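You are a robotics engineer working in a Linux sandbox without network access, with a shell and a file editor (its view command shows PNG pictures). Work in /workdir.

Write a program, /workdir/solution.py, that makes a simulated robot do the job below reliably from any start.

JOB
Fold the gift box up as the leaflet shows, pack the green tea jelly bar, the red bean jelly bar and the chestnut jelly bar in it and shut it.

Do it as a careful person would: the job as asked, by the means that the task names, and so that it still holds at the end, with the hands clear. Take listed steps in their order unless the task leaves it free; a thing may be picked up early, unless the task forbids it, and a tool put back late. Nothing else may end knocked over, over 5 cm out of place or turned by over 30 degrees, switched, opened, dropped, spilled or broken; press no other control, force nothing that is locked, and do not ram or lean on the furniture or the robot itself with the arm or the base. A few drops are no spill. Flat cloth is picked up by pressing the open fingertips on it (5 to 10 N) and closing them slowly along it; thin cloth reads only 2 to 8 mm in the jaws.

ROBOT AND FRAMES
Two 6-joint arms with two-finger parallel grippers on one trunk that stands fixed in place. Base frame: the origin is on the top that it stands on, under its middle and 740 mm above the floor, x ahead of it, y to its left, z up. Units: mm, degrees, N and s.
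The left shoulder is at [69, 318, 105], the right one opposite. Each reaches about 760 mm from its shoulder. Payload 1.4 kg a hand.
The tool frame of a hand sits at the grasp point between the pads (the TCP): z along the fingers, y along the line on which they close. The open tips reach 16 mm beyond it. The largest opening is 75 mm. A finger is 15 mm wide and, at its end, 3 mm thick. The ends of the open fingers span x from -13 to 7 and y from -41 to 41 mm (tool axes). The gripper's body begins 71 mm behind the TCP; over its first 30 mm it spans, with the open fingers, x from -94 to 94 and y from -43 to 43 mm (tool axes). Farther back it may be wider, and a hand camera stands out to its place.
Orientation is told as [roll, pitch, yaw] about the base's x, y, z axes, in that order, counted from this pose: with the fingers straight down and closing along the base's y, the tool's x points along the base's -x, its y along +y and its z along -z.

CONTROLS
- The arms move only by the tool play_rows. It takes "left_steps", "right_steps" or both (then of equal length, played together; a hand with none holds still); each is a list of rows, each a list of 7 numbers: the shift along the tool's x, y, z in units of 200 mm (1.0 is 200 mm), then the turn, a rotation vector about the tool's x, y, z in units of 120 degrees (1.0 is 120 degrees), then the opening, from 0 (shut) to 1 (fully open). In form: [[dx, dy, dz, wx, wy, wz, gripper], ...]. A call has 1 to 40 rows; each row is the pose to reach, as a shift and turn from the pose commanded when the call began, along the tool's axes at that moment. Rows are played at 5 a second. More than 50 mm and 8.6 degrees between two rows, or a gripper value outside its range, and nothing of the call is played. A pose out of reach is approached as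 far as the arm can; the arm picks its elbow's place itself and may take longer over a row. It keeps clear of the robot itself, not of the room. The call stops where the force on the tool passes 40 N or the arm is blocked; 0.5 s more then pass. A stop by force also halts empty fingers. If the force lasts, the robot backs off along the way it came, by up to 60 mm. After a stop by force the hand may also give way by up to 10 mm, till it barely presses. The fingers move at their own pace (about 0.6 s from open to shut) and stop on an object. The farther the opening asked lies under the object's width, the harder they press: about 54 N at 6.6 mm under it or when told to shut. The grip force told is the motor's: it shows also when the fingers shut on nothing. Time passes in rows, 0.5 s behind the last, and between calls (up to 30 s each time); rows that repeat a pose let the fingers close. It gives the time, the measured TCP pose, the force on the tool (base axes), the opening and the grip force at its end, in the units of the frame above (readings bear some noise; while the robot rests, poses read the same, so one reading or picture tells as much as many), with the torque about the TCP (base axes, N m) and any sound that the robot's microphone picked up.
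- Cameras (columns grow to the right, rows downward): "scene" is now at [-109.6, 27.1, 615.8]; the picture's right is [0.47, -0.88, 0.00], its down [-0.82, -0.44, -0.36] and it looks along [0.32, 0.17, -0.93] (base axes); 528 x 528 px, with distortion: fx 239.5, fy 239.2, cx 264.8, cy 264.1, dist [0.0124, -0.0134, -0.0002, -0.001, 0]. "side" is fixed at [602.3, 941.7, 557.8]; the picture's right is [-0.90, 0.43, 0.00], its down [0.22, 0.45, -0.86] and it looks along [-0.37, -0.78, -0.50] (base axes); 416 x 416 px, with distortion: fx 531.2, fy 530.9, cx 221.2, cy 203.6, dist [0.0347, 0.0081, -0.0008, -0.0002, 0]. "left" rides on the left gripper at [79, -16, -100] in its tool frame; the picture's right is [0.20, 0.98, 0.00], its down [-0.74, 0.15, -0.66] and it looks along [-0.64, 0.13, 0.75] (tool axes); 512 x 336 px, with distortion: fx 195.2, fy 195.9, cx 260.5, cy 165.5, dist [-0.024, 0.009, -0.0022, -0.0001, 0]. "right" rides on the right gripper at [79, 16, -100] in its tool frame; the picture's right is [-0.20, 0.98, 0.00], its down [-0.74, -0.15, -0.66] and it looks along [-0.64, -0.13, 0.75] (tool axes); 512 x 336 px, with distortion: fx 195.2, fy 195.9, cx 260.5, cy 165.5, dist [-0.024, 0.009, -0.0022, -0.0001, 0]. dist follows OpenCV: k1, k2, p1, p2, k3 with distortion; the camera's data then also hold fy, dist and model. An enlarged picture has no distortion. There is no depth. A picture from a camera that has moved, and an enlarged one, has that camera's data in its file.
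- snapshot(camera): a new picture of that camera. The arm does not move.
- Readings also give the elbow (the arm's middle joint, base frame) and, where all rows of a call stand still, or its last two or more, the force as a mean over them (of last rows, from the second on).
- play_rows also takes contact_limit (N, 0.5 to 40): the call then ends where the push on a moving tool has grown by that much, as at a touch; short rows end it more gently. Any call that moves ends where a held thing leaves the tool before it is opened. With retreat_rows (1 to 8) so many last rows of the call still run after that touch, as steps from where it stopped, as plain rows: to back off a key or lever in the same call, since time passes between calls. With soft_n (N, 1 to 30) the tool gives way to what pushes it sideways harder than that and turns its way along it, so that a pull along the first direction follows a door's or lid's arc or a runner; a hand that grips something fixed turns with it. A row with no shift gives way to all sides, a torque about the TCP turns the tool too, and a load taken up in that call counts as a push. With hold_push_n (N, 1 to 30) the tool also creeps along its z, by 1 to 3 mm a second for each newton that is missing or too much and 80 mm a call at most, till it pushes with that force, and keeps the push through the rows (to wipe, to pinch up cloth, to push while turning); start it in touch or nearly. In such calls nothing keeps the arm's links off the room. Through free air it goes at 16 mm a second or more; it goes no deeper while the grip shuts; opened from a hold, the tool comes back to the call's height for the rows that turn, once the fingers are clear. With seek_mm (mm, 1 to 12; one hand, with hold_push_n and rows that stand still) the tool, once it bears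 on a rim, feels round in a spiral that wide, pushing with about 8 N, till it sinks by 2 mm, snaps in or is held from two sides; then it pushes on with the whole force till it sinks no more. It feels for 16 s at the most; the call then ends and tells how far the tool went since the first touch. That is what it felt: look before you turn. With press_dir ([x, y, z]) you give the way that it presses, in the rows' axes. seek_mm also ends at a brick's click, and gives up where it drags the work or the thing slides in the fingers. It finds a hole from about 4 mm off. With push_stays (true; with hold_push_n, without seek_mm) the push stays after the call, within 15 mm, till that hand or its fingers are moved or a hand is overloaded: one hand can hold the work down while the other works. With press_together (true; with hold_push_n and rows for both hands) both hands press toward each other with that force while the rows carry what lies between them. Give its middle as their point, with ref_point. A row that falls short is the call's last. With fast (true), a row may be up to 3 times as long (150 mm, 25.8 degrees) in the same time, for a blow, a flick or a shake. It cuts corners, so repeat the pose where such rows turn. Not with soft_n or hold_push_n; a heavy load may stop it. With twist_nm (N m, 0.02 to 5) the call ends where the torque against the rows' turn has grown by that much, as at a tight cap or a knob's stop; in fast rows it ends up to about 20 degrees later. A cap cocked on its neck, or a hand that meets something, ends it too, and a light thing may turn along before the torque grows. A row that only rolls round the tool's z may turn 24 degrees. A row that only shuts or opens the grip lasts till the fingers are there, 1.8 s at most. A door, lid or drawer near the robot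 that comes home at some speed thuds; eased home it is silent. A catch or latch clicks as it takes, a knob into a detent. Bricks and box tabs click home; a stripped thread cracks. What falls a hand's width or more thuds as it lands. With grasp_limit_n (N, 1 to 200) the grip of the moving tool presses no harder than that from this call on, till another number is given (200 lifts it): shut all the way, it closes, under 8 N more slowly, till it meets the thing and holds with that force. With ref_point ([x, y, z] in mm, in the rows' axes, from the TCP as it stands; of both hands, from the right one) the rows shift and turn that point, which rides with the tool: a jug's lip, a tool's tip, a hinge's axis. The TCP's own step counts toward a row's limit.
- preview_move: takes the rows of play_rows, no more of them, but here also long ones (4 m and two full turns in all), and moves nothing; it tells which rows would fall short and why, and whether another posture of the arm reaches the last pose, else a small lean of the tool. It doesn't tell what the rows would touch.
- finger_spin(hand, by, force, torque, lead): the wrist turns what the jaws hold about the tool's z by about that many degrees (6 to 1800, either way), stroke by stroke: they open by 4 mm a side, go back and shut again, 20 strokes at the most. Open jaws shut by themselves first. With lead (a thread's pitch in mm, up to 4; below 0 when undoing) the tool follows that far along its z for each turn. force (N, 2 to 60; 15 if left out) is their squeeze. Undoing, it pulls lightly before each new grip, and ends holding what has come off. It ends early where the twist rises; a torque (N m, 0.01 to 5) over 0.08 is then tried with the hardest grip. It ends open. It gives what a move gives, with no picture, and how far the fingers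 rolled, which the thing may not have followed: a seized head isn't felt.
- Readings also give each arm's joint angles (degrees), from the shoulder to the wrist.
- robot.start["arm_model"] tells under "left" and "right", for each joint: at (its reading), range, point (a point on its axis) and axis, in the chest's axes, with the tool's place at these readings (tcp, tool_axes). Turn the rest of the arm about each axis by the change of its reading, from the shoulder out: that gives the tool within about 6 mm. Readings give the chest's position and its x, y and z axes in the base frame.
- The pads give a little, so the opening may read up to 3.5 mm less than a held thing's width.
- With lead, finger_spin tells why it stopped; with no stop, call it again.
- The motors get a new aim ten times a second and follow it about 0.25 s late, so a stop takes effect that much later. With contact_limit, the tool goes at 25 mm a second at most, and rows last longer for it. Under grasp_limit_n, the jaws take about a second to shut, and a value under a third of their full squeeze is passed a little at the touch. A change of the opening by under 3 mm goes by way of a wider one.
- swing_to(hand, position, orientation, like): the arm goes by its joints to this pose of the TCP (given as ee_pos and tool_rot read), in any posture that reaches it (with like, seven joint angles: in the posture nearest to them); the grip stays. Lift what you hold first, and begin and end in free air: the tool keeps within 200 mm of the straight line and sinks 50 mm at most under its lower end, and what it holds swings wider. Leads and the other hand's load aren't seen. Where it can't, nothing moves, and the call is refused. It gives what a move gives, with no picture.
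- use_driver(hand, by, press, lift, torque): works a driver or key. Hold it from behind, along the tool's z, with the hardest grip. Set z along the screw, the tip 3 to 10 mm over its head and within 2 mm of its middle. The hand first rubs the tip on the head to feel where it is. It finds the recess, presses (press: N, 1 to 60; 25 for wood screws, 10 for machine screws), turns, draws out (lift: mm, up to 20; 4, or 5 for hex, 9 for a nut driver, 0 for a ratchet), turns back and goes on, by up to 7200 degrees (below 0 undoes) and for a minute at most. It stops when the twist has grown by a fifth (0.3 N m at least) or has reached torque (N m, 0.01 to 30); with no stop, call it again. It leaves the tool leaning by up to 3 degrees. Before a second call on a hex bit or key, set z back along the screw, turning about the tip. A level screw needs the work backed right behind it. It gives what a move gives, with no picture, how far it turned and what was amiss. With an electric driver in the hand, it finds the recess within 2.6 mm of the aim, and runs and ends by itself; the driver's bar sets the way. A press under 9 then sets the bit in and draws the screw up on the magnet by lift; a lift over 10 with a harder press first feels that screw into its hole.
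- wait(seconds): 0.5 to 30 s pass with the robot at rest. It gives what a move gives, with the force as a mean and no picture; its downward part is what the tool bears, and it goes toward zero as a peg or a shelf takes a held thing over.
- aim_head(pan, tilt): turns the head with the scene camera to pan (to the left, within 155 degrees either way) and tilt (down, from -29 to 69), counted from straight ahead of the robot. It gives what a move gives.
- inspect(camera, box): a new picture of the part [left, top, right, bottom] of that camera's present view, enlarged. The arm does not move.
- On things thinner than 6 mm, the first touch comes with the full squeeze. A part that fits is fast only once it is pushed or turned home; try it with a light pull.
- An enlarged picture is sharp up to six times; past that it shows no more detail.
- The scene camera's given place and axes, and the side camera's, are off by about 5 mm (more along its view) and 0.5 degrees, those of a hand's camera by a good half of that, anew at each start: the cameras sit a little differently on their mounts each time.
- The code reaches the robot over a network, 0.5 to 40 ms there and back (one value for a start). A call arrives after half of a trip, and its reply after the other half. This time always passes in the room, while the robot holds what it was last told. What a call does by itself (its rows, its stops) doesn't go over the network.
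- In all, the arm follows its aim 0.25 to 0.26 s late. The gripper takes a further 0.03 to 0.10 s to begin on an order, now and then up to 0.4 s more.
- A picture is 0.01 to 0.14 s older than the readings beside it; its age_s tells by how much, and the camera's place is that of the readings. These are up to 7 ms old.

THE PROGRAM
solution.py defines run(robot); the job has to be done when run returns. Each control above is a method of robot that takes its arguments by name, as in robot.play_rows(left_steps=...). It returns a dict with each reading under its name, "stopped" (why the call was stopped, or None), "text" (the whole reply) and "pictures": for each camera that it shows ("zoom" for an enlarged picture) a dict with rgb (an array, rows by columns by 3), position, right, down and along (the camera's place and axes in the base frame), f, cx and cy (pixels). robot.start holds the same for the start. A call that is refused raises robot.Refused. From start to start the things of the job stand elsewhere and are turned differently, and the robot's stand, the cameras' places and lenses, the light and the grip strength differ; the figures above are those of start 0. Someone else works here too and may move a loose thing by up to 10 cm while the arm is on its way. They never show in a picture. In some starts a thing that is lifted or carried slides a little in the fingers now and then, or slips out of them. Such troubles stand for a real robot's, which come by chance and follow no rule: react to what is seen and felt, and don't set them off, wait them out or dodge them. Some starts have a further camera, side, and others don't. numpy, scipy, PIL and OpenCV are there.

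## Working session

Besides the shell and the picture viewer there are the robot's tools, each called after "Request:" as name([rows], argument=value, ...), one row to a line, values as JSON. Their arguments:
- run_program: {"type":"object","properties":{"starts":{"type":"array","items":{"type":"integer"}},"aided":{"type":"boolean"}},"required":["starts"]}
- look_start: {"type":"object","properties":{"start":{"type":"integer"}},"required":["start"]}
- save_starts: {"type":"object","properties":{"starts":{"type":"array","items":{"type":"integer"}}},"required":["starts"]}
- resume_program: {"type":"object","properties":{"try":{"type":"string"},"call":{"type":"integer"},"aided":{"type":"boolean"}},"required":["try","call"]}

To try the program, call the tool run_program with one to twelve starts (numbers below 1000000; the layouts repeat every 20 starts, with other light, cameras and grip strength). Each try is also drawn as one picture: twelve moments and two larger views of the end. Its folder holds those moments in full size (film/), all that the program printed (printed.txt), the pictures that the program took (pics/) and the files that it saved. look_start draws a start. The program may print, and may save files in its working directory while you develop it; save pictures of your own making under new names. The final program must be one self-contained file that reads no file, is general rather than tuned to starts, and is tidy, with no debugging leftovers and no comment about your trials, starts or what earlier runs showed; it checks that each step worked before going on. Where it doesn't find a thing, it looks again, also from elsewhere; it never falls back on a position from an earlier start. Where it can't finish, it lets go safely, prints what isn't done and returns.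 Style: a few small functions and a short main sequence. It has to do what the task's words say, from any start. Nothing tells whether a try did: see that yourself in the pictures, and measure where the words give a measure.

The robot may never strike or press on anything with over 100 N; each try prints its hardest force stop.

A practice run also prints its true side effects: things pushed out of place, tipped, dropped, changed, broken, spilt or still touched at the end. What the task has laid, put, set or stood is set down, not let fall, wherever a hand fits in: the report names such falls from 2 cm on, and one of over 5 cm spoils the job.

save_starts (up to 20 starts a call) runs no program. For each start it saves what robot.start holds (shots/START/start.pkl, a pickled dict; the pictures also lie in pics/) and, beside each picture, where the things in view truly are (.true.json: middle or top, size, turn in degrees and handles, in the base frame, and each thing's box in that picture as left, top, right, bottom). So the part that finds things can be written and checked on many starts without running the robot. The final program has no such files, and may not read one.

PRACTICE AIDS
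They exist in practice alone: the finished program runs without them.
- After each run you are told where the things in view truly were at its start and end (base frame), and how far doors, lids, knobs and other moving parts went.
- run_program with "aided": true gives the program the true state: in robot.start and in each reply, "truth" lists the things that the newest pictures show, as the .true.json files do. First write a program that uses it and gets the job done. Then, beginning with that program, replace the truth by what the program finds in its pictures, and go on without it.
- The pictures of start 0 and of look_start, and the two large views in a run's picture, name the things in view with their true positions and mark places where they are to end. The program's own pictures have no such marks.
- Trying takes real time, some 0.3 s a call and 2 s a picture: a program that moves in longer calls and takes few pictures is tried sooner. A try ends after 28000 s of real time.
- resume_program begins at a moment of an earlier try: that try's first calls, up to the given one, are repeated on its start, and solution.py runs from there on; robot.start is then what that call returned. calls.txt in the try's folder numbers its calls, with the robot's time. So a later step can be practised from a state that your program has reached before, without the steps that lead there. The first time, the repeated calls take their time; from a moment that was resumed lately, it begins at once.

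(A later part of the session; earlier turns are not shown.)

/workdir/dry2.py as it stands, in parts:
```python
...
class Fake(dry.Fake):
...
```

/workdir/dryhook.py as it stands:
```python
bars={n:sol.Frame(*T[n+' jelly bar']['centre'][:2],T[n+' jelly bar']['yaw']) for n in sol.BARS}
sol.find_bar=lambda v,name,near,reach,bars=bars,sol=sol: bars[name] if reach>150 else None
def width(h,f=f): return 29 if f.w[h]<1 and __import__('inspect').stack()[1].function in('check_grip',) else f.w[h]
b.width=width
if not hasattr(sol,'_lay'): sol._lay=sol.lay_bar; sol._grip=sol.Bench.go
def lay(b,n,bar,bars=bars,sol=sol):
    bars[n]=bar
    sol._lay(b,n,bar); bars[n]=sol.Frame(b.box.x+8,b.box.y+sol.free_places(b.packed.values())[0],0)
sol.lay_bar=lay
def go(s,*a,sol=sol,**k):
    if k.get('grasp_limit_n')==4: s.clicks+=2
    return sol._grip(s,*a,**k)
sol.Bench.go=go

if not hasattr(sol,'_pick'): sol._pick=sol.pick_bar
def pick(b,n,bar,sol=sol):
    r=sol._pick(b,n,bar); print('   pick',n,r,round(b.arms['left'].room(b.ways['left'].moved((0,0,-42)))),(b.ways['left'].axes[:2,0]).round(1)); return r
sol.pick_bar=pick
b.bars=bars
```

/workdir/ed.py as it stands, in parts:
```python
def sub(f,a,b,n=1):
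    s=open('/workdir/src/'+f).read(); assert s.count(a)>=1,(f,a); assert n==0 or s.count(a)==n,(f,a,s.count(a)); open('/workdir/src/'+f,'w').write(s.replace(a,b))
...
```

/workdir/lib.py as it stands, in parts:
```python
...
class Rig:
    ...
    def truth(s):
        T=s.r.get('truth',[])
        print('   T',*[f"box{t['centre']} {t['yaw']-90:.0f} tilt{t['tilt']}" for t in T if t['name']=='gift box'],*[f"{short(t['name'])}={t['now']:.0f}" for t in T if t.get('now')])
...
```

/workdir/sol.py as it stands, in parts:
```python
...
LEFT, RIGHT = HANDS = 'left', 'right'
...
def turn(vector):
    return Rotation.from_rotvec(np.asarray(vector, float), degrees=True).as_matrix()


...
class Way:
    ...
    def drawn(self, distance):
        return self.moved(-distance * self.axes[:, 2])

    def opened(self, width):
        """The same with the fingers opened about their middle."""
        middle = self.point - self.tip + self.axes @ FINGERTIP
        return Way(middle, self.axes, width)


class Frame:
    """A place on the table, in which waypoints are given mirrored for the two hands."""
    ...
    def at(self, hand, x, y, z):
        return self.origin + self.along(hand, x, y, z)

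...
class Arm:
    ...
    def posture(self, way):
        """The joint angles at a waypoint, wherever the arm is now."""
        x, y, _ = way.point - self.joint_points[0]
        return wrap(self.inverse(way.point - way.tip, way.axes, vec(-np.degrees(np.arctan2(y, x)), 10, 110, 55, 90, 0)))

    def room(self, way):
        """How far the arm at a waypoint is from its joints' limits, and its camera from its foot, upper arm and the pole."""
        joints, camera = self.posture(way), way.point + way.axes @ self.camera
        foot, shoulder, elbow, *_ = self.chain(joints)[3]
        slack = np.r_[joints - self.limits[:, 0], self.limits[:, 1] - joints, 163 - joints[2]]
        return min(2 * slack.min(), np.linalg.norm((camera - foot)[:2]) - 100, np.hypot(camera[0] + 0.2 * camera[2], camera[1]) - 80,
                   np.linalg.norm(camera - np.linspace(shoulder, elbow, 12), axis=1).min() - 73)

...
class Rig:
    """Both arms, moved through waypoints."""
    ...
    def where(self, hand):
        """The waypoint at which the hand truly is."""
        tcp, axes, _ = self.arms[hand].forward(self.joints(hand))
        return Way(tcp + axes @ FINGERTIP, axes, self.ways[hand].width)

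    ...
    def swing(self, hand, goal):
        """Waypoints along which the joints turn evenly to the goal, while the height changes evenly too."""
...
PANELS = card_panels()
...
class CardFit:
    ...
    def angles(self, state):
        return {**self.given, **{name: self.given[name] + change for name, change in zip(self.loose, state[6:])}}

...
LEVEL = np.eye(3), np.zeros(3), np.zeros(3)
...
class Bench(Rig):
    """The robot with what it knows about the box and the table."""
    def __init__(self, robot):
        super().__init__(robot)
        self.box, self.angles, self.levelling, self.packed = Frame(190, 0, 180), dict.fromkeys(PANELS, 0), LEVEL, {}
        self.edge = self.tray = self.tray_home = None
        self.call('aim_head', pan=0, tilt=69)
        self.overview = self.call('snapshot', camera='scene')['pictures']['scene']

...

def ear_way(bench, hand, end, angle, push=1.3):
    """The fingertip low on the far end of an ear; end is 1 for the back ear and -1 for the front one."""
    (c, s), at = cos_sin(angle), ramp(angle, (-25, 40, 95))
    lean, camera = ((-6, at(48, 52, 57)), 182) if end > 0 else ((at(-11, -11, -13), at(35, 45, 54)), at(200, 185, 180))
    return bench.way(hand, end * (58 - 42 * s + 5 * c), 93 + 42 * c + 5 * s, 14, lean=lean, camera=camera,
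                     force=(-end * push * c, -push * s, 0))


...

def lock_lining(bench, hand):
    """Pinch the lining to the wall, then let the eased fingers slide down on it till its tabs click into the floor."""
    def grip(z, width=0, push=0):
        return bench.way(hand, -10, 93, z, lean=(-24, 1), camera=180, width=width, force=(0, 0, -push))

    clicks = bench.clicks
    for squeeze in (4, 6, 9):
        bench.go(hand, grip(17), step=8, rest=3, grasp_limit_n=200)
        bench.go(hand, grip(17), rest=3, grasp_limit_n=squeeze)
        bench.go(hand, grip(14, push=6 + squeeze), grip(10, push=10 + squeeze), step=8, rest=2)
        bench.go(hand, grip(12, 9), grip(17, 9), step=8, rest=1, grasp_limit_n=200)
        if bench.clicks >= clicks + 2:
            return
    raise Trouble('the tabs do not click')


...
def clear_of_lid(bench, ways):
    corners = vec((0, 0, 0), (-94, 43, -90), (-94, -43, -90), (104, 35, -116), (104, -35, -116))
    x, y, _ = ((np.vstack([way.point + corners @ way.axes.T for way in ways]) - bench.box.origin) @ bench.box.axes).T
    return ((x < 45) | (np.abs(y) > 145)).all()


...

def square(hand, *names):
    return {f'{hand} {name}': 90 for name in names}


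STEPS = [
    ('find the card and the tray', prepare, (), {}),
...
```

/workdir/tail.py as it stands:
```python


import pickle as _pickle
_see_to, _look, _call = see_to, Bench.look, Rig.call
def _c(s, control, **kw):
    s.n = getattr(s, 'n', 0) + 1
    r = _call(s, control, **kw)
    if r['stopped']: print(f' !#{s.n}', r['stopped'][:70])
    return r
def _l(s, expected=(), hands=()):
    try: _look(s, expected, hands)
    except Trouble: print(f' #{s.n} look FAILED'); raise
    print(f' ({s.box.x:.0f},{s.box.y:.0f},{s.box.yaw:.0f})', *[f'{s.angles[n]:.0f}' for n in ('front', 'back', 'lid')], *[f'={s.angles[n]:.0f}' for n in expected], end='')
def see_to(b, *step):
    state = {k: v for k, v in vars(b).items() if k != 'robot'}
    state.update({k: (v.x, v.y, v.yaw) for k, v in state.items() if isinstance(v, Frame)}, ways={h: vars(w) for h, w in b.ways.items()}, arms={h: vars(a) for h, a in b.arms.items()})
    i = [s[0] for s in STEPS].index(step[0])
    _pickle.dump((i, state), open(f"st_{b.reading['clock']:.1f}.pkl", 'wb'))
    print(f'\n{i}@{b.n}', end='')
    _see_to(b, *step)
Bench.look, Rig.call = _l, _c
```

```bash
cd /workdir; ls runs/085_start75 | head -50; sed -n 1,5p runs/085_start75/calls.txt | cut -c1-300; cat dry2.py
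```

```text
calls.txt
film
film.png
pics
printed.txt
solution.py
st_1.5.pkl
st_141.2.pkl
st_193.8.pkl
st_233.2.pkl
st_289.4.pkl
st_350.9.pkl
st_420.2.pkl
st_472.2.pkl
st_487.9.pkl
st_546.9.pkl
st_587.8.pkl
st_629.1.pkl
st_633.5.pkl
st_702.0.pkl
st_742.4.pkl
st_77.3.pkl
st_784.4.pkl
st_81.4.pkl
st_847.3.pkl
1 1.5 s aim_head
2 1.5 s snapshot
3 2.5 s play_rows
4 2.5 s inspect
5 6.0 s inspect
"""dry run of sol.STEPS: python3 dry2.py start..."""
import sys,os,io,contextlib,json,glob,inspect,pickle
import numpy as np, dry, sol
from sol import *
class Fake(dry.Fake):
    def play_rows(s,**kw):
        c0=dict(s.c); n=len(kw.get('left_steps') or kw['right_steps']); worst={}; prev={h:np.zeros(7) for h in HANDS}
        for i in range(n):
            for h in HANDS:
                if kw.get(h+'_steps'):
                    r=np.array(kw[h+'_steps'][i]); p,R=c0[h]; s.c[h]=(p+R@r[:3]*200,R@turn(r[3:6]*120)); s.w[h]=r[6]*75
                    if np.linalg.norm(r[:3]-prev[h][:3])*200>50 or np.linalg.norm(turn_of(turn(prev[h][3:6]*120).T@turn(r[3:6]*120)))>8.6 or not 0<=r[6]<=1: worst['JUMP']=(0,i+1)
                    prev[h]=r; s.q[h],e=s.K[h].ik(*s.c[h],s.q[h])
                    if e>1: worst[h+'IK']=(-round(e),i)
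            for k,v in dry.margins(s.K,s.q).items():
                if v<worst.get(k,(6 if k[1:3]=='J4' else 12 if k[1]=='J' else 1,))[0]: worst[k]=(round(v),i+1)
        s.t+=n*.2+.5; s.n+=1
        if worst: print(' WARN',[f'{f.function}:{f.lineno}' for f in inspect.stack()[3:7] if f.function not in('go','move','<module>','main')][:3],n,'rows',worst)
        return s.reply()
SLIDE=sol.slide
def main(start,first=0):
    T={t['name']:t for f in glob.glob(f'/workdir/shots/{start}/pics/*.true.json') for t in json.load(open(f))['things']}; t=T['gift box']
    def find(b):
        sol.clear_view(b)
        b.box=Frame(*t['centre'][:2],t['yaw']+90); b.edge=294 if start==19 else 340; b.T=T
    sol.find_card=find; sol.fit_errors=lambda *a:8; Bench.look=lambda s,e=None,h=(): s.angles.update(e or {})
    cur=[Frame(*T['sweets tray']['centre'][:2],T['sweets tray']['yaw']%180-90)]
    def tray(b,*places):
        for p in places: b.go(LEFT,*b.swing(LEFT,TABLE.way(LEFT,p,camera=180)))
        b.tray=cur[0]
    def slide(b,h,a,g):
        if a is cur[0]:
            cur[0]=g
            for n,v in list(b.bars.items()):
                if v.y>b.box.y+120: b.bars[n]=Frame(v.x+g.x-a.x,v.y,v.yaw)
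        return SLIDE(b,h,a,g)
    sol.find_tray=tray; sol.slide=slide
    f=Fake([0,0,0],start=start); b=Bench(f)
    if os.path.exists('/workdir/dryhook.py'): exec(open('/workdir/dryhook.py').read(),dict(sol=sol,T=T,b=b,f=f,np=np))
    for st in sol.STEPS:
        try: sol.see_to(b,*st)
        except Trouble as e: print('TROUBLE',st[0],e)
        if '-t' in sys.argv: print(st[0],round(f.t))
    print('start',start,'sim s',round(f.t),'calls',f.n)
if __name__=='__main__':
    for s in sys.argv[1:]:
        if s.isdigit(): main(int(s))
```

```bash
cd /workdir; python3 - <<'E'
from ed import *
sub('d_walls.py','def lock_lining(bench, hand):','def lock_lining(bench, hand):')
sub('d_walls.py','''    clicks = bench.clicks
    for squeeze''','''    clicks = bench.clicks_before.setdefault(hand, bench.clicks)
    for squeeze''')
sub('d_walls.py','''        if bench.clicks >= clicks + 2:
            return
''','''        if bench.clicks >= clicks + 2:
            bench.angles.update(square(hand, 'side', 'rim', 'lining'))
            return
''')
sub('c_job.py','''        self.box, self.angles, self.levelling, self.packed = Frame(190, 0, 180), dict.fromkeys(PANELS, 0), LEVEL, {}
''','''        self.box, self.angles, self.levelling = Frame(190, 0, 180), dict.fromkeys(PANELS, 0), LEVEL
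        self.clicks_before, self.packed = {}, {}
''')
sub('g_run.py','''def square(hand, *names):
    return {f'{hand} {name}': 90 for name in names}


''','')
sub('d_walls.py','''def ear_way(''','''def square(hand, *names):
    return {f'{hand} {name}': 90 for name in names}


def ear_way(''')
E
cat >> tail.py <<'E'

import sys as _sys
def _c2(s, control, **kw):
    r = _c(s, control, **kw)
    if r.get('truth'):
        f, names = _sys._getframe(1), []
        while f and len(names) < 2:
            if f.f_code.co_name not in ('play', 'move', 'go', 'call', 'zoom', '<genexpr>', '<listcomp>'): names.append(f'{f.f_code.co_name}:{f.f_lineno}')
            f = f.f_back
        with open('truth.pkl', 'ab') as o:
            _pickle.dump((s.n, control, names, r['truth'], {k: v for k, v in r.items() if k not in ('pictures', 'truth', 'arm_model')}, {h: (s.where(h).point, s.where(h).axes) for h in HANDS}), o)
    return r
Rig.call = _c2
E
./mk.sh; cat sol.py tail.py > solution.py; python3 -c "import solution"; python3 dry2.py 15 19 | tail
```

```text
   pick green tea (0, 0) 14 [ 0.2 -1. ]
   pick green tea (27, 0) 34 [-0.9 -0. ]
   pick red bean (27, 0) 29 [ 0.1 -0.9]
   pick chestnut (27, 0) 53 [ 0.2 -0.9]
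start 15 sim s 553 calls 238
   pick green tea (27, 0) 52 [-0.1  0.9]
   pick red bean (27, 0) 28 [0.  0.9]
   pick chestnut (-9, 12) 1 [-0.1  1. ]
   pick chestnut (27, 0) 37 [-0.9  0. ]
start 19 sim s 617 calls 275
```

Request:
run_program(starts=[75,72,79,99], aided=true)

```text
start 75: the program ran to its end; ended at 818 s after 350 calls; force stops 0; side effects: none; picture: runs/086_start75/film.png
truly, at the start (base frame, mm): gift box middle [191.0, 112.0, 1.0], turned 107.0 degrees; green tea jelly bar middle [71.0, 489.0, 13.0], turned -77.0 degrees; gift box inside top [187.0, 111.0, 2.0], turned 107.0 degrees; red bean jelly bar middle [141.0, 501.0, 13.0], turned -84.0 degrees; chestnut jelly bar middle [212.0, 513.0, 13.0], turned -78.0 degrees; gift box right front ear middle [233.0, 249.0, 1.0], turned to -0.0 degrees (shut 90.0, open 0.0); gift box front wall middle [269.0, 136.0, 1.0], turned to 0.0 degrees (shut 90.0, open 0.0); gift box right outer wall middle [155.0, 229.0, 1.0], turned to 0.0 degrees (shut 90.0, open 0.0); gift box right wall top middle [147.0, 256.0, 1.0], turned to 0.0 degrees (shut 90.0, open 0.0); gift box right inner wall middle [139.0, 283.0, 1.0], turned to 0.0 degrees (shut 90.0, open 0.0); gift box left inner wall middle [244.0, -58.0, 1.0], turned to 0.0 degrees (shut 90.0, open 0.0); gift box left front ear middle [303.0, 24.0, 1.0], turned to -0.0 degrees (shut 90.0, open 0.0); gift box left wall top middle [236.0, -31.0, 1.0], turned to 0.0 degrees (shut 90.0, open 0.0); sweets tray middle [141.0, 501.0, 6.0], turned -80.0 degrees; gift box right back ear middle [80.0, 201.0, 1.0], turned to 0.0 degrees (shut 90.0, open 0.0); gift box left outer wall middle [227.0, -4.0, 1.0], turned to -0.0 degrees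 (shut 90.0, open 0.0)
truly, at the end (base frame, mm): gift box middle [259.0, -47.0, 1.0], turned -92.0 degrees; green tea jelly bar middle [265.0, -98.0, 11.0], turned -178.0 degrees; gift box inside top [263.0, -47.0, 2.0], turned -92.0 degrees; red bean jelly bar middle [259.0, -51.0, 11.0], turned 178.0 degrees; chestnut jelly bar middle [266.0, -7.0, 11.0], turned 178.0 degrees; gift box right wall top middle [255.0, -141.0, 53.0], turned to 89.2 degrees (shut 90.0, open 0.0); gift box right back ear middle [287.0, -142.0, 26.0], turned to 89.5 degrees (shut 90.0, open 0.0); gift box right outer wall middle [255.0, -143.0, 27.0], turned to 89.5 degrees (shut 90.0, open 0.0); gift box right inner wall middle [255.0, -138.0, 28.0], turned to 90.0 degrees (shut 90.0, open 0.0); gift box right lid wing middle [255.0, -133.0, 34.0], turned to 93.7 degrees (shut 90.0, open 0.0); gift box right front ear middle [224.0, -140.0, 26.0], turned to 89.5 degrees (shut 90.0, open 0.0); gift box left wall top middle [262.0, 46.0, 53.0], turned to 89.0 degrees (shut 90.0, open 0.0); gift box left outer wall middle [262.0, 49.0, 27.0], turned to 89.5 degrees (shut 90.0, open 0.0); gift box left back ear middle [294.0, 45.0, 26.0], turned to 89.5 degrees (shut 90.0, open 0.0); gift box left inner wall middle [262.0, 43.0, 28.0], turned to 90.2 degrees (shut 90.0, open 0.0); gift box left lid wing middle [261.0, 39.0, 34.0], turned to 94.4 degrees (shut 90.0, open 0.0)
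truly, parts that move: gift box right front ear turns from 90 (shut) to 0 (open) degrees: -0 at the start, -13.8 to 150.8 on the way, 89.5 at the end; gift box front wall turns from 90 (shut) to 0 (open) degrees: 0 at the start, 0 to 144.4 on the way, 89.8 at the end; gift box right outer wall turns from 90 (shut) to 0 (open) degrees: 0 at the start, 0 to 90.5 on the way, 89.5 at the end; gift box right wall top turns from 90 (shut) to 0 (open) degrees: 0 at the start, -0.1 to 103.5 on the way, 89.2 at the end; gift box right inner wall turns from 90 (shut) to 0 (open) degrees: 0 at the start, 0 to 97 on the way, 90 at the end; gift box left inner wall turns from 90 (shut) to 0 (open) degrees: 0 at the start, 0 to 99.3 on the way, 90.2 at the end; gift box left front ear turns from 90 (shut) to 0 (open) degrees: -0 at the start, -13.8 to 151.7 on the way, 89.5 at the end; gift box left wall top turns from 90 (shut) to 0 (open) degrees: 0 at the start, -0.7 to 100.8 on the way, 89 at the end

0@2 (198,119,-163) -1 -0 -1 (199,119,-163) -1 0 -2
1@48 (199,119,-163) -1 0 -2
2@52 (282,64,-163) -1 -0 -1 (281,64,-162) 89 -0 0 =89
3@77 (250,2,-68) 87 -1 1 (248,2,-1) 87 -0 0 (248,2,-1) 87 -0 -0
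4@98 (247,1,-1) 87 90 2 =90
5@111 (279,-1,-1) 87 74 2 =90 =87
6@130 (279,-1,-1) 87 75 0 =88 =88
7@148 (280,2,-1) 91 89 1 =89 =90 =90
8@177 !#187 stopped in row 2 (left hand): the held thing left the tool; the comman
 (281,2,-0) 89 92 -3 =90 =90 =90
9@200 (280,2,-0) 90 91 -3
10@204 (280,2,-0) 90 93 -5
11@233 (280,2,-0) 90 90 -1
12@253 (280,2,-0) 91 89 1
13@273 (280,2,-0) 91 89 1
14@277 (285,5,2) 90 87 -0 =95
15@291 (277,-0,-1) 91 89 -2 =96
16@306 (268,-39,-0) 90 85 -17 =73 =-17
17@322 (267,-39,-1) 90 89 3 (269,-39,-1) 91 86 96 =96
18@342 (267,-39,-2) 92 90 91 =91The box is folded, packed and shut.

start 72: the program ran to its end; ended at 842 s after 360 calls; force stops 0; side effects: none; picture: runs/086_start72/film.png
truly, at the start (base frame, mm): gift box middle [205.0, 58.0, 1.0], turned 67.0 degrees; green tea jelly bar middle [173.0, 409.0, 13.0], turned -5.0 degrees; gift box inside top [202.0, 60.0, 2.0], turned 67.0 degrees; red bean jelly bar middle [182.0, 480.0, 13.0], turned -12.0 degrees; chestnut jelly bar middle [192.0, 551.0, 13.0], turned -6.0 degrees; gift box right inner wall middle [274.0, 223.0, 1.0], turned to 0.0 degrees (shut 90.0, open 0.0); gift box right wall top middle [263.0, 197.0, 1.0], turned to 0.0 degrees (shut 90.0, open 0.0); gift box right front ear middle [325.0, 136.0, 1.0], turned to -0.0 degrees (shut 90.0, open 0.0); gift box right outer wall middle [252.0, 171.0, 1.0], turned to 0.0 degrees (shut 90.0, open 0.0); gift box right back ear middle [176.0, 198.0, 1.0], turned to 0.0 degrees (shut 90.0, open 0.0); gift box left front ear middle [234.0, -82.0, 1.0], turned to -0.0 degrees (shut 90.0, open 0.0); sweets tray middle [182.0, 480.0, 6.0], turned -8.0 degrees; gift box front wall middle [281.0, 27.0,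 1.0], turned to 0.0 degrees (shut 90.0, open 0.0); gift box right lid wing middle [94.0, 220.0, 1.0], turned to 0.0 degrees (shut 90.0, open 0.0); gift box left inner wall middle [137.0, -106.0, 1.0], turned to 0.0 degrees (shut 90.0, open 0.0); gift box left wall top middle [147.0, -81.0, 1.0], turned to 0.0 degrees (shut 90.0, open 0.0)
truly, at the end (base frame, mm): gift box middle [254.0, -43.0, 1.0], turned -91.0 degrees; green tea jelly bar middle [258.0, -91.0, 11.0], turned 3.0 degrees; gift box inside top [258.0, -43.0, 2.0], turned -91.0 degrees; red bean jelly bar middle [260.0, -52.0, 11.0], turned 0.0 degrees; chestnut jelly bar middle [263.0, -10.0, 11.0], turned 0.0 degrees; gift box right wall top middle [253.0, -136.0, 53.0], turned to 88.5 degrees (shut 90.0, open 0.0); gift box right back ear middle [285.0, -137.0, 26.0], turned to 89.5 degrees (shut 90.0, open 0.0); gift box right outer wall middle [253.0, -139.0, 27.0], turned to 89.5 degrees (shut 90.0, open 0.0); gift box right lid wing middle [252.0, -129.0, 35.0], turned to 93.9 degrees (shut 90.0, open 0.0); gift box right inner wall middle [253.0, -133.0, 28.0], turned to 90.7 degrees (shut 90.0, open 0.0); gift box right front ear middle [221.0, -136.0, 26.0], turned to 89.5 degrees (shut 90.0, open 0.0); gift box left wall top middle [255.0, 51.0, 53.0], turned to 89.5 degrees (shut 90.0, open 0.0); gift box left back ear middle [287.0, 51.0, 26.0], turned to 89.5 degrees (shut 90.0, open 0.0); gift box left outer wall middle [255.0, 53.0, 27.0], turned to 89.5 degrees (shut 90.0, open 0.0); gift box lid middle [256.0, -43.0, 54.0], turned to 90.0 degrees (shut 90.0, open 0.0); gift box left inner wall middle [255.0, 48.0, 28.0], turned to 89.7 degrees (shut 90.0, open 0.0)
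truly, parts that move: gift box right inner wall turns from 90 (shut) to 0 (open) degrees: 0 at the start, 0 to 107.9 on the way, 90.7 at the end; gift box right wall top turns from 90 (shut) to 0 (open) degrees: 0 at the start, 0 to 102.2 on the way, 88.5 at the end; gift box right front ear turns from 90 (shut) to 0 (open) degrees: -0 at the start, -14.7 to 154.1 on the way, 89.5 at the end; gift box right outer wall turns from 90 (shut) to 0 (open) degrees: 0 at the start, 0 to 90.5 on the way, 89.5 at the end; gift box right back ear turns from 90 (shut) to 0 (open) degrees: 0 at the start, -23.2 to 144.8 on the way, 89.5 at the end; gift box left front ear turns from 90 (shut) to 0 (open) degrees: -0 at the start, -14.7 to 148.5 on the way, 89.5 at the end; gift box front wall turns from 90 (shut) to 0 (open) degrees: 0 at the start, 0 to 144.8 on the way, 88.8 at the end; gift box right lid wing turns from 90 (shut) to 0 (open) degrees: 0 at the start, 0 to 172 on the way, 93.9 at the end

0@2 (205,60,158) -0 -1 1 (205,60,158) -1 -1 1
1@48 (205,60,158) -1 -1 1
2@52 (276,44,155) -0 -1 1 (284,43,154) -0 -1 1 (281,44,153) 88 -1 1 =88
3@87 (241,4,-68) 87 -0 0 (242,2,-0) 87 -0 0 (242,2,-0) 86 1 -1
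4@109 (241,2,-1) 87 91 1 =91
5@122 (267,-0,-0) 87 72 3 =86 =88
6@141 (268,0,0) 87 78 0 =90 =87
7@159 (270,-1,1) 90 88 1 =90 =90 =90
8@184 !#194 stopped in row 2 (left hand): the held thing left the tool; the comman
 (271,-4,1) 89 87 1 =90 =90 =90
9@207 (271,-4,1) 90 88 1
10@211 (271,-4,1) 89 88 1
11@237 (272,-6,2) 89 88 1
12@257 (272,-6,2) 89 88 1
13@283 (272,-6,2) 89 88 1
14@287 (267,2,-0) 89 89 -1 =95
15@302 (268,2,-1) 89 88 -2 =95
16@316 (260,-39,0) 90 85 -17 =74 =-17
17@332 (258,-39,-0) 88 89 3 (256,-40,-1) 89 86 94 =94
18@352 (254,-39,-1) 94 89 92 =92The box is folded, packed and shut.

start 79: the program ran to its end; ended at 818 s after 368 calls; force stops 0; side effects: gift tray was pushed out of place; picture: runs/086_start79/film.png
truly, at the start (base frame, mm): gift box middle [151.0, -131.0, 1.0], turned 104.0 degrees; green tea jelly bar middle [192.0, 168.0, 13.0], turned 97.0 degrees; gift box inside top [147.0, -132.0, 2.0], turned 104.0 degrees; red bean jelly bar middle [120.0, 162.0, 13.0], turned 90.0 degrees; chestnut jelly bar middle [49.0, 157.0, 13.0], turned 96.0 degrees; gift box left front ear middle [257.0, -227.0, 1.0], turned to -0.0 degrees (shut 90.0, open 0.0); gift box left inner wall middle [194.0, -304.0, 1.0], turned to 0.0 degrees (shut 90.0, open 0.0); gift box left wall top middle [187.0, -277.0, 1.0], turned to 0.0 degrees (shut 90.0, open 0.0); gift box left outer wall middle [180.0, -250.0, 1.0], turned to -0.0 degrees (shut 90.0, open 0.0); gift box front wall middle [230.0, -112.0, 1.0], turned to 0.0 degrees (shut 90.0, open 0.0); gift box left back ear middle [101.0, -265.0, 1.0], turned to 0.0 degrees (shut 90.0, open 0.0); sweets tray middle [120.0, 162.0, 6.0], turned 94.0 degrees; gift box right front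 ear middle [201.0, 2.0, 1.0], turned to -0.0 degrees (shut 90.0, open 0.0); gift box back wall middle [71.0, -151.0, 1.0], turned to -0.0 degrees (shut 90.0, open 0.0); gift box left lid wing middle [16.0, -275.0, 1.0], turned to 0.0 degrees (shut 90.0, open 0.0); gift box right inner wall middle [108.0, 41.0, 1.0], turned to 0.0 degrees (shut 90.0, open 0.0)
truly, at the end (base frame, mm): gift box middle [250.0, -93.0, 1.0], turned -90.0 degrees; green tea jelly bar middle [260.0, -140.0, 11.0], turned -180.0 degrees; gift box inside top [254.0, -93.0, 2.0], turned -90.0 degrees; red bean jelly bar middle [199.0, 159.0, 13.0], turned 92.0 degrees; chestnut jelly bar middle [127.0, 152.0, 13.0], turned 98.0 degrees; gift box right lid wing middle [310.0, -200.0, 110.0], turned to 0.2 degrees (shut 90.0, open 0.0); gift box right wall top middle [250.0, -187.0, 53.0], turned to 88.8 degrees (shut 90.0, open 0.0); gift box right back ear middle [283.0, -187.0, 27.0], turned to 89.5 degrees (shut 90.0, open 0.0); gift box right outer wall middle [250.0, -189.0, 27.0], turned to 89.5 degrees (shut 90.0, open 0.0); gift box right inner wall middle [250.0, -185.0, 28.0], turned to 91.1 degrees (shut 90.0, open 0.0); gift box right front ear middle [218.0, -187.0, 26.0], turned to 89.5 degrees (shut 90.0, open 0.0); sweets tray middle [198.0, 159.0, 6.0], turned 96.0 degrees; gift box lid middle [310.0, -93.0, 108.0], turned to 0.6 degrees (shut 90.0, open 0.0); gift box tuck flap middle [313.0, -93.0, 186.0], turned to 0.0 degrees (shut 90.0, open 0.0); gift box left lid wing middle [310.0, 14.0, 110.0], turned to 0.1 degrees (shut 90.0, open 0.0); gift box back wall middle [307.0, -93.0, 27.0], turned to 87.4 degrees (shut 90.0, open 0.0)
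truly, parts that move: gift box left front ear turns from 90 (shut) to 0 (open) degrees: -0 at the start, -14 to 147.5 on the way, 89.5 at the end; gift box left inner wall turns from 90 (shut) to 0 (open) degrees: 0 at the start, 0 to 105.3 on the way, 90.6 at the end; gift box left wall top turns from 90 (shut) to 0 (open) degrees: 0 at the start, -0.6 to 101 on the way, 89.7 at the end; gift box left outer wall turns from 90 (shut) to 0 (open) degrees: -0 at the start, -0.6 to 90.5 on the way, 89.5 at the end; gift box front wall turns from 90 (shut) to 0 (open) degrees: 0 at the start, 0 to 144.4 on the way, 88.6 at the end; gift box left back ear turns from 90 (shut) to 0 (open) degrees: 0 at the start, -27.6 to 151 on the way, 89.5 at the end; gift box right front ear turns from 90 (shut) to 0 (open) degrees: -0 at the start, -14 to 158.8 on the way, 89.5 at the end; gift box back wall turns from 90 (shut) to 0 (open) degrees: -0 at the start, -0.1 to 151.6 on the way, 87.4 at the end

0@2 (144,-123,-166) -0 -1 1 (144,-123,-166) -1 -1 2
1@48 (144,-124,-166) -1 -1 2
2@63 (220,-54,-166) 0 -0 0 (219,-54,-166) 87 0 -0 =87
3@84 (227,2,-68) 87 0 -0 (187,-0,-1) 86 -0 0 (187,-0,-1) 87 -0 -0
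4@105 (186,-1,-1) 85 90 3 =90
5@118 (234,0,-9) 87 80 -0 =86 =89
6@137 (242,-1,9) 87 81 -1 =94 =85
7@156 !#169 stopped in row 2 (right hand): the held thing left the tool; the comma
 (243,-0,9) 90 90 1 =89 =90 =90
8@182 !#193 stopped in row 2 (left hand): the held thing left the tool; the comman
 (240,-1,-8) 89 89 -0 =90 =90 =90
9@206 (243,-84,1) 90 89 -2
10@229 (243,-84,0) 89 88 1Trying to pack the green tea bar: the bar is not to be seen
 (243,-84,0) 89 88 0Trying to pack the green tea bar: the bar is not to be seen
 (243,-84,0) 89 88 0Trying to pack the green tea bar: the bar is not to be seen
Giving up (it has failed three times). Not done: pack the green tea bar, pack the red bean bar, pack the chestnut bar, put the tray back, fold the right wing, fold the left wing, fold the tuck, shut the lid, square the box up

start 99: the program ran to its end; ended at 797 s after 353 calls; force stops 0; side effects: gift tray was pushed out of place; picture: runs/086_start99/film.png
truly, at the start (base frame, mm): gift box middle [151.0, -131.0, 1.0], turned 104.0 degrees; green tea jelly bar middle [192.0, 168.0, 13.0], turned 97.0 degrees; gift box inside top [147.0, -132.0, 2.0], turned 104.0 degrees; red bean jelly bar middle [120.0, 162.0, 13.0], turned 90.0 degrees; chestnut jelly bar middle [49.0, 157.0, 13.0], turned 96.0 degrees; gift box left front ear middle [257.0, -227.0, 1.0], turned to -0.0 degrees (shut 90.0, open 0.0); gift box left inner wall middle [194.0, -304.0, 1.0], turned to 0.0 degrees (shut 90.0, open 0.0); gift box left wall top middle [187.0, -277.0, 1.0], turned to 0.0 degrees (shut 90.0, open 0.0); gift box left outer wall middle [180.0, -250.0, 1.0], turned to -0.0 degrees (shut 90.0, open 0.0); gift box front wall middle [230.0, -112.0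, 1.0], turned to 0.0 degrees (shut 90.0, open 0.0); gift box left back ear middle [101.0, -265.0, 1.0], turned to 0.0 degrees (shut 90.0, open 0.0); sweets tray middle [120.0, 162.0, 6.0], turned 94.0 degrees; gift box right front ear middle [201.0, 2.0, 1.0], turned to -0.0 degrees (shut 90.0, open 0.0); gift box back wall middle [71.0, -151.0, 1.0], turned to -0.0 degrees (shut 90.0, open 0.0); gift box left lid wing middle [16.0, -275.0, 1.0], turned to 0.0 degrees (shut 90.0, open 0.0); gift box right inner wall middle [108.0, 41.0, 1.0], turned to 0.0 degrees (shut 90.0, open 0.0)
truly, at the end (base frame, mm): gift box middle [247.0, -83.0, 1.0], turned -91.0 degrees; green tea jelly bar middle [260.0, -126.0, 11.0], turned 178.0 degrees; gift box inside top [251.0, -83.0, 2.0], turned -91.0 degrees; red bean jelly bar middle [193.0, 164.0, 13.0], turned 91.0 degrees; chestnut jelly bar middle [122.0, 157.0, 13.0], turned 97.0 degrees; gift box right lid wing middle [304.0, -191.0, 110.0], turned to 0.2 degrees (shut 90.0, open 0.0); gift box right wall top middle [245.0, -177.0, 53.0], turned to 89.3 degrees (shut 90.0, open 0.0); gift box right back ear middle [278.0, -177.0, 26.0], turned to 89.5 degrees (shut 90.0, open 0.0); gift box right outer wall middle [245.0, -179.0, 27.0], turned to 89.5 degrees (shut 90.0, open 0.0); gift box right inner wall middle [245.0, -174.0, 28.0], turned to 90.7 degrees (shut 90.0, open 0.0); gift box right front ear middle [213.0, -176.0, 26.0], turned to 89.5 degrees (shut 90.0, open 0.0); sweets tray middle [193.0, 164.0, 6.0], turned 95.0 degrees; gift box lid middle [307.0, -84.0, 108.0], turned to 0.5 degrees (shut 90.0, open 0.0); gift box tuck flap middle [309.0, -84.0, 186.0], turned to 0.0 degrees (shut 90.0, open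 0.0); gift box left lid wing middle [309.0, 22.0, 110.0], turned to 0.1 degrees (shut 90.0, open 0.0); gift box back wall middle [304.0, -84.0, 27.0], turned to 87.8 degrees (shut 90.0, open 0.0)
truly, parts that move: gift box left front ear turns from 90 (shut) to 0 (open) degrees: -0 at the start, -10.2 to 146.4 on the way, 89.5 at the end; gift box left inner wall turns from 90 (shut) to 0 (open) degrees: 0 at the start, -0.1 to 108 on the way, 91.7 at the end; gift box left wall top turns from 90 (shut) to 0 (open) degrees: 0 at the start, -0.7 to 101.3 on the way, 88.6 at the end; gift box left outer wall turns from 90 (shut) to 0 (open) degrees: -0 at the start, -0.6 to 90.5 on the way, 89.5 at the end; gift box front wall turns from 90 (shut) to 0 (open) degrees: 0 at the start, 0 to 142.6 on the way, 88.5 at the end; gift box left back ear turns from 90 (shut) to 0 (open) degrees: 0 at the start, -27.6 to 149 on the way, 89.5 at the end; gift box right front ear turns from 90 (shut) to 0 (open) degrees: -0 at the start, -10.2 to 156.4 on the way, 89.5 at the end; gift box back wall turns from 90 (shut) to 0 (open) degrees: -0 at the start, -0.2 to 151.7 on the way, 87.8 at the end

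0@2 (141,-131,-165) -0 -1 2 (141,-131,-165) -1 -1 2
1@48 (141,-131,-165) -1 -1 2
2@63 (215,-60,-166) -0 -0 0 (213,-60,-165) 86 0 -1 =86
3@84 (230,3,-68) 86 -0 0 (183,2,-1) 85 -1 1 (183,2,-1) 85 -1 0
4@105 (181,2,-1) 84 90 3 =90
5@118 (229,-1,-9) 86 79 0 =86 =88
6@137 (235,-1,9) 86 80 -1 =93 =85
7@156 !#169 stopped in row 2 (right hand): the held thing left the tool; the comma
 (235,-1,9) 91 90 0 =90 =90 =90
8@182 (234,0,-9) 89 90 -1 =90 =90 =90
9@205 (236,-80,-0) 90 88 1
10@228 (236,-81,-0) 89 89 -0Trying to pack the green tea bar: the bar is not to be seen
 (236,-81,-0) 89 89 -0Trying to pack the green tea bar: the bar is not to be seen
 (236,-81,-0) 89 89 0Trying to pack the green tea bar: the bar is not to be seen
Giving up (it has failed three times). Not done: pack the green tea bar, pack the red bean bar, pack the chestnut bar, put the tray back, fold the right wing, fold the left wing, fold the tuck, shut the lid, square the box up
```

```bash
cd /workdir; cat > tl.py <<'E'
import pickle,sys,numpy as np
np.set_printoptions(precision=0,suppress=True,linewidth=200)
def load(run):
    out=[]
    with open(f'/workdir/runs/{run}/truth.pkl','rb') as f:
        while True:
            try: out.append(pickle.load(f))
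            except EOFError: return out
if __name__=='__main__':
    run,a,b=sys.argv[1],int(sys.argv[2]),int(sys.argv[3]); only=len(sys.argv)>4
    last=None
    for n,c,names,T,r,W in load(run):
        T={t['name']:t for t in T}; t=T.get('gift box')
        p=np.r_[t['centre'][:2],t['yaw']] if t else None
        if a<=n<=b and (not only or (p is not None and last is not None and np.abs(p-last).max()>1.2)): print(n,c[:4],names,'L',W['left'][0],'box',p,t and t.get('tilt'),(r['stopped'] or '')[:60])
        if p is not None: last=p
E
python3 tl.py 086_start72 207 290 x; python3 tl.py 086_start75 200 280 x; echo; python3 tl.py 086_start79 229 275
```

```text
250 play ['set_down:1181', 'lay_bar:1202'] L [279. -11.   8.] box [272.  -9. -88.] 0 
290 play ['slide:792', 'hold:800'] L [211.  56.  21.] box [267.  -5. -90.] 0 
279 play ['pinch_front:781', 'hold:798'] L [224.  60.  25.] box [274.  -6. -90.] 0 

229 insp ['look:627', '_l:1461'] L [295. 245.  98.] box [250. -93. -90.] 0 
230 play ['search_bar:1134', 'pack:1225'] L [189. 164. 114.] box [250. -93. -90.] 0 
231 snap ['hand_picture:615', 'sight_bar:1124'] L [189. 164. 114.] box [250. -93. -90.] 0 
232 play ['pick_bar:1160', 'lay_bar:1190'] L [258. 179.  78.] box [250. -93. -90.] 0 
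233 snap ['hand_picture:615', 'sight_bar:1124'] L [258. 179.  78.] box [250. -93. -90.] 0 
234 play ['pick_bar:1167', 'lay_bar:1190'] L [259. 181.   9.] box [250. -93. -90.] 0 
235 play ['pick_bar:1168', 'lay_bar:1190'] L [259. 180.   9.] box [250. -93. -90.] 0 
236 play ['pick_bar:1171', 'lay_bar:1190'] L [258. 182.  46.] box [250. -93. -90.] 0 
237 play ['lay_bar:1199', 'pack:1235'] L [229.  88.  48.] box [250. -93. -90.] 0 
238 play ['lay_bar:1201', 'pack:1235'] L [ 237. -128.   79.] box [250. -93. -90.] 0 
239 play ['set_down:1177', 'lay_bar:1202'] L [ 250. -129.   72.] box [250. -93. -90.] 0 
240 play ['set_down:1178', 'lay_bar:1202'] L [ 250. -131.   12.] box [250. -93. -90.] 0 
241 play ['set_down:1181', 'lay_bar:1202'] L [ 250. -131.   12.] box [250. -93. -90.] 0 
242 play ['set_down:1182', 'lay_bar:1202'] L [ 208. -130.   76.] box [250. -93. -90.] 0 
243 play ['aside:639', 'search_bar:1137'] L [295. 243.  97.] box [250. -93. -90.] 0 
244 play ['search_bar:1134', 'pack:1225'] L [257. 177. 113.] box [250. -93. -90.] 0 
245 snap ['hand_picture:615', 'sight_bar:1124'] L [257. 177. 113.] box [250. -93. -90.] 0 
246 play ['search_bar:1134', 'pack:1225'] L [321. 176. 115.] box [250. -93. -90.] 0 
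247 snap ['hand_picture:615', 'sight_bar:1124'] L [321. 176. 115.] box [250. -93. -90.] 0 
248 play ['search_bar:1134', 'pack:1225'] L [195. 177. 114.] box [250. -93. -90.] 0 
249 snap ['hand_picture:615', 'sight_bar:1124'] L [195. 177. 114.] box [250. -93. -90.] 0 
250 play ['search_bar:1134', 'pack:1225'] L [256. 179. 114.] box [250. -93. -90.] 0 
251 snap ['hand_picture:615', 'sight_bar:1124'] L [256. 179. 114.] box [250. -93. -90.] 0 
252 play ['search_bar:1134', 'pack:1225'] L [259. 241. 114.] box [250. -93. -90.] 0 
253 snap ['hand_picture:615', 'sight_bar:1124'] L [259. 241. 114.] box [250. -93. -90.] 0 
254 play ['search_bar:1134', 'pack:1225'] L [220. 202. 114.] box [250. -93. -90.] 0 
255 play ['search_bar:1134', 'pack:1225'] L [258. 177. 114.] box [250. -93. -90.] 0 
256 snap ['hand_picture:615', 'sight_bar:1124'] L [258. 177. 114.] box [250. -93. -90.] 0 
257 play ['search_bar:1134', 'pack:1225'] L [259. 242. 114.] box [250. -93. -90.] 0 
258 snap ['hand_picture:615', 'sight_bar:1124'] L [259. 242. 114.] box [250. -93. -90.] 0 
259 play ['aside:639', 'search_bar:1137'] L [292. 244.  97.] box [250. -93. -90.] 0 
260 play ['aside:639', 'search_bar:1137'] L [295. 245.  97.] box [250. -93. -90.] 0 
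261 play ['aside:639', 'search_bar:1137'] L [295. 245.  97.] box [250. -93. -90.] 0 
262 play ['search_bar:1134', 'pack:1225'] L [189. 165. 113.] box [250. -93. -90.] 0 
263 snap ['hand_picture:615', 'sight_bar:1124'] L [189. 165. 113.] box [250. -93. -90.] 0 
264 play ['search_bar:1134', 'pack:1225'] L [252. 166. 113.] box [250. -93. -90.] 0 
265 snap ['hand_picture:615', 'sight_bar:1124'] L [252. 166. 113.] box [250. -93. -90.] 0 
266 play ['search_bar:1134', 'pack:1225'] L [123. 163. 115.] box [250. -93. -90.] 0 
267 snap ['hand_picture:615', 'sight_bar:1124'] L [123. 163. 115.] box [250. -93. -90.] 0 
268 play ['search_bar:1134', 'pack:1225'] L [187. 166. 113.] box [250. -93. -90.] 0 
269 snap ['hand_picture:615', 'sight_bar:1124'] L [187. 166. 113.] box [250. -93. -90.] 0 
270 play ['search_bar:1134', 'pack:1225'] L [188. 103. 113.] box [250. -93. -90.] 0 
271 snap ['hand_picture:615', 'sight_bar:1124'] L [188. 103. 113.] box [250. -93. -90.] 0 
272 play ['search_bar:1134', 'pack:1225'] L [189. 229. 114.] box [250. -93. -90.] 0 
273 snap ['hand_picture:615', 'sight_bar:1124'] L [189. 229. 114.] box [250. -93. -90.] 0 
274 play ['search_bar:1134', 'pack:1225'] L [157. 228. 115.] box [250. -93. -90.] 0 
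275 play ['search_bar:1134', 'pack:1225'] L [189. 231. 115.] box [250. -93. -90.] 0 
```

```bash
cd /workdir; cat dryhook.py; cat > t50.py <<'E'
import dry2, dry, sol, numpy as np
from sol import *
np.set_printoptions(precision=0,suppress=True)
for start,box in ((19,(243,-84)),(19,(236,-81)),(15,(278,0))):
    f=dry2.Fake([0,0,0],start=start); b=Bench(f); b.box=Frame(*box,0)
    for Y in (-45,-3,39):
        way=b.way(LEFT,8,Y,8,lean=(-31,0),camera=180).opened(38).drawn(85)
        b.joints=lambda h:b.arms[LEFT].posture(way); b.ways[LEFT]=way
        near=way.point; out=[]
        for camera, ahead in product((180, 90, -90, -20), (0, 65, -65)):
            w = Frame(*near[:2], camera).way(LEFT, (-ahead, 0, 115), camera=0, width=70)
            out.append(f"{camera},{ahead}:{b.arms[LEFT].room(w):.0f}{'y' if clear_of_lid(b,b.swing(LEFT,w)) else 'n'}")
        print(start,box,Y,*out)
E
python3 t50.py
```

```text
bars={n:sol.Frame(*T[n+' jelly bar']['centre'][:2],T[n+' jelly bar']['yaw']) for n in sol.BARS}
sol.find_bar=lambda v,name,near,reach,bars=bars,sol=sol: bars[name] if reach>150 else None
def width(h,f=f): return 29 if f.w[h]<1 and __import__('inspect').stack()[1].function in('check_grip',) else f.w[h]
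b.width=width
if not hasattr(sol,'_lay'): sol._lay=sol.lay_bar; sol._grip=sol.Bench.go
def lay(b,n,bar,bars=bars,sol=sol):
    bars[n]=bar
    sol._lay(b,n,bar); bars[n]=sol.Frame(b.box.x+8,b.box.y+sol.free_places(b.packed.values())[0],0)
sol.lay_bar=lay
def go(s,*a,sol=sol,**k):
    if k.get('grasp_limit_n')==4: s.clicks+=2
    return sol._grip(s,*a,**k)
sol.Bench.go=go

if not hasattr(sol,'_pick'): sol._pick=sol.pick_bar
def pick(b,n,bar,sol=sol):
    r=sol._pick(b,n,bar); print('   pick',n,r,round(b.arms['left'].room(b.ways['left'].moved((0,0,-42)))),(b.ways['left'].axes[:2,0]).round(1)); return r
sol.pick_bar=pick
b.bars=bars
19 (243, -84) -45 180,0:-45n 180,65:-17n 180,-65:-13y 90,0:-17y 90,65:-9y 90,-65:-4y -90,0:-82y -90,65:-75y -90,-65:-88y -20,0:-13n -20,65:2y -20,-65:-46n
19 (243, -84) -3 180,0:-4n 180,65:-39n 180,-65:5y 90,0:-19y 90,65:-14y 90,-65:9y -90,0:-78y -90,65:-69y -90,-65:-85y -20,0:-17n -20,65:1y -20,-65:-31n
19 (243, -84) 39 180,0:9n 180,65:-3n 180,-65:14y 90,0:3y 90,65:-20y 90,-65:17y -90,0:-72y -90,65:-61y -90,-65:-80y -20,0:-20n -20,65:-2y -20,-65:-35n
19 (236, -81) -45 180,0:-38n 180,65:-17n 180,-65:-10y 90,0:-18y 90,65:-10y 90,-65:-2y -90,0:-84y -90,65:-77y -90,-65:-89y -20,0:-12n -20,65:4y -20,-65:-38n
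19 (236, -81) -3 180,0:-2n 180,65:-22n 180,-65:6y 90,0:-14y 90,65:-15y 90,-65:10y -90,0:-80y -90,65:-70y -90,-65:-86y -20,0:-15n -20,65:3y -20,-65:-29n
19 (236, -81) 39 180,0:10n 180,65:-0n 180,-65:15y 90,0:4y 90,65:-39y 90,-65:17y -90,0:-74y -90,65:-63y -90,-65:-82y -20,0:-18n -20,65:1y -20,-65:-34n
15 (278, 0) -45 180,0:3n 180,65:-16n 180,-65:12y 90,0:-3y 90,65:-18y 90,-65:14y -90,0:-62y -90,65:-49y -90,-65:-71y -20,0:-31n -20,65:-14y -20,-65:-44n
15 (278, 0) -3 180,0:12n 180,65:1n 180,-65:18y 90,0:10y 90,65:-15y 90,-65:19y -90,0:-54y -90,65:-38y -90,-65:-66y -20,0:-37n -20,65:-18y -20,-65:-51n
15 (278, 0) 39 180,0:18n 180,65:10n 180,-65:21y 90,0:17y 90,65:4y 90,-65:22y -90,0:-45y -90,65:-25y -90,-65:-59y -20,0:-44n -20,65:-24y -20,-65:-59n
```

```bash
cd /workdir; cat > t50.py <<'E'
import dry2, dry, sol, numpy as np
from sol import *
np.set_printoptions(precision=0,suppress=True)
f=dry2.Fake([0,0,0],start=19); b=Bench(f); b.box=Frame(243,-84,0); A=b.arms[LEFT]; print(A.limits.T)
for Y in (-45,39):
  for z in (115,90,75):
    for lean in (0,15):
      near=b.box.at(LEFT,-35,Y,0); out=[]
      for camera, ahead in ((180,-65),(90,-65),(90,0)):
        w = Frame(*near[:2], camera).way(LEFT, (-ahead, 0, z), camera=0, width=70)
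        w.axes=turn([-lean,0,0])@w.axes
        out.append(f"{camera},{ahead}:{A.room(w):.0f}{'y' if clear_of_lid(b,[w]) else 'n'} {A.posture(w)}")
      print(Y,z,lean,*out)
E
python3 t50.py
```

```text
[[-148.  -88.    2.  -88.    2. -118.]
 [ 173.  118.  175.   88.  178.  118.]]
-45 115 0 180,-65:-14y [74. 45. 40. 95. 90. 74.] 90,-65:-5y [ 70.  39.  51.  90.  90. -20.] 90,0:-17y [ 73.  52.  30.  97.  90. -18.]
-45 115 15 180,-65:44y [72. 25. 75. 66. 85. 73.] 90,-65:41y [ 67.  22.  77.  68.  84. -22.] 90,0:24y [ 71.  38.  51.  76.  85. -19.]
-45 90 0 180,-65:2y [74. 43. 50. 87. 90. 74.] 90,-65:9y [ 70.  38.  59.  84.  90. -20.] 90,0:-13y [ 73.  55.  30.  95.  90. -17.]
-45 90 15 180,-65:55y [72. 25. 80. 60. 85. 73.] 90,-65:52y [ 67.  21.  83.  62.  84. -22.] 90,0:37y [ 71.  37.  60.  69.  85. -19.]
-45 75 0 180,-65:10y [74. 42. 55. 83. 90. 74.] 90,-65:16y [ 70.  37.  63.  80.  90. -20.] 90,0:-12y [ 73.  57.  29.  94.  90. -17.]
-45 75 15 180,-65:62y [72. 25. 84. 57. 85. 73.] 90,-65:59y [ 67.  21.  86.  58.  84. -22.] 90,0:45y [ 71.  36.  64.  66.  85. -19.]
39 115 0 180,-65:14y [70. 21. 78. 81. 90. 70.] 90,-65:17y [ 65.  18.  82.  80.  90. -25.] 90,0:3y [ 69.  33.  60.  87.  90. -21.]
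39 115 15 180,-65:24y [67.  7. 98. 61. 84. 68.] 90,-65:48y [ 61.   4.  98.  64.  83. -28.] 90,0:44y [ 66.  17.  83.  66.  84. -23.]
39 90 0 180,-65:26y [70. 21. 84. 75. 90. 70.] 90,-65:28y [ 65.  18.  88.  74.  90. -25.] 90,0:15y [ 69.  32.  67.  80.  90. -21.]
39 90 15 180,-65:19y [ 67.   7. 103.  56.  84.  68.] 90,-65:59y [ 61.   5. 104.  59.  83. -28.] 90,0:55y [ 66.  17.  88.  61.  84. -23.]
39 75 0 180,-65:31y [70. 21. 87. 72. 90. 70.] 90,-65:35y [ 65.  18.  91.  71.  90. -25.] 90,0:22y [ 69.  32.  71.  77.  90. -21.]
39 75 15 180,-65:17y [ 67.   8. 106.  52.  84.  68.] 90,-65:66y [ 61.   5. 107.  55.  83. -28.] 90,0:62y [ 66.  18.  92.  57.  84. -23.]
```

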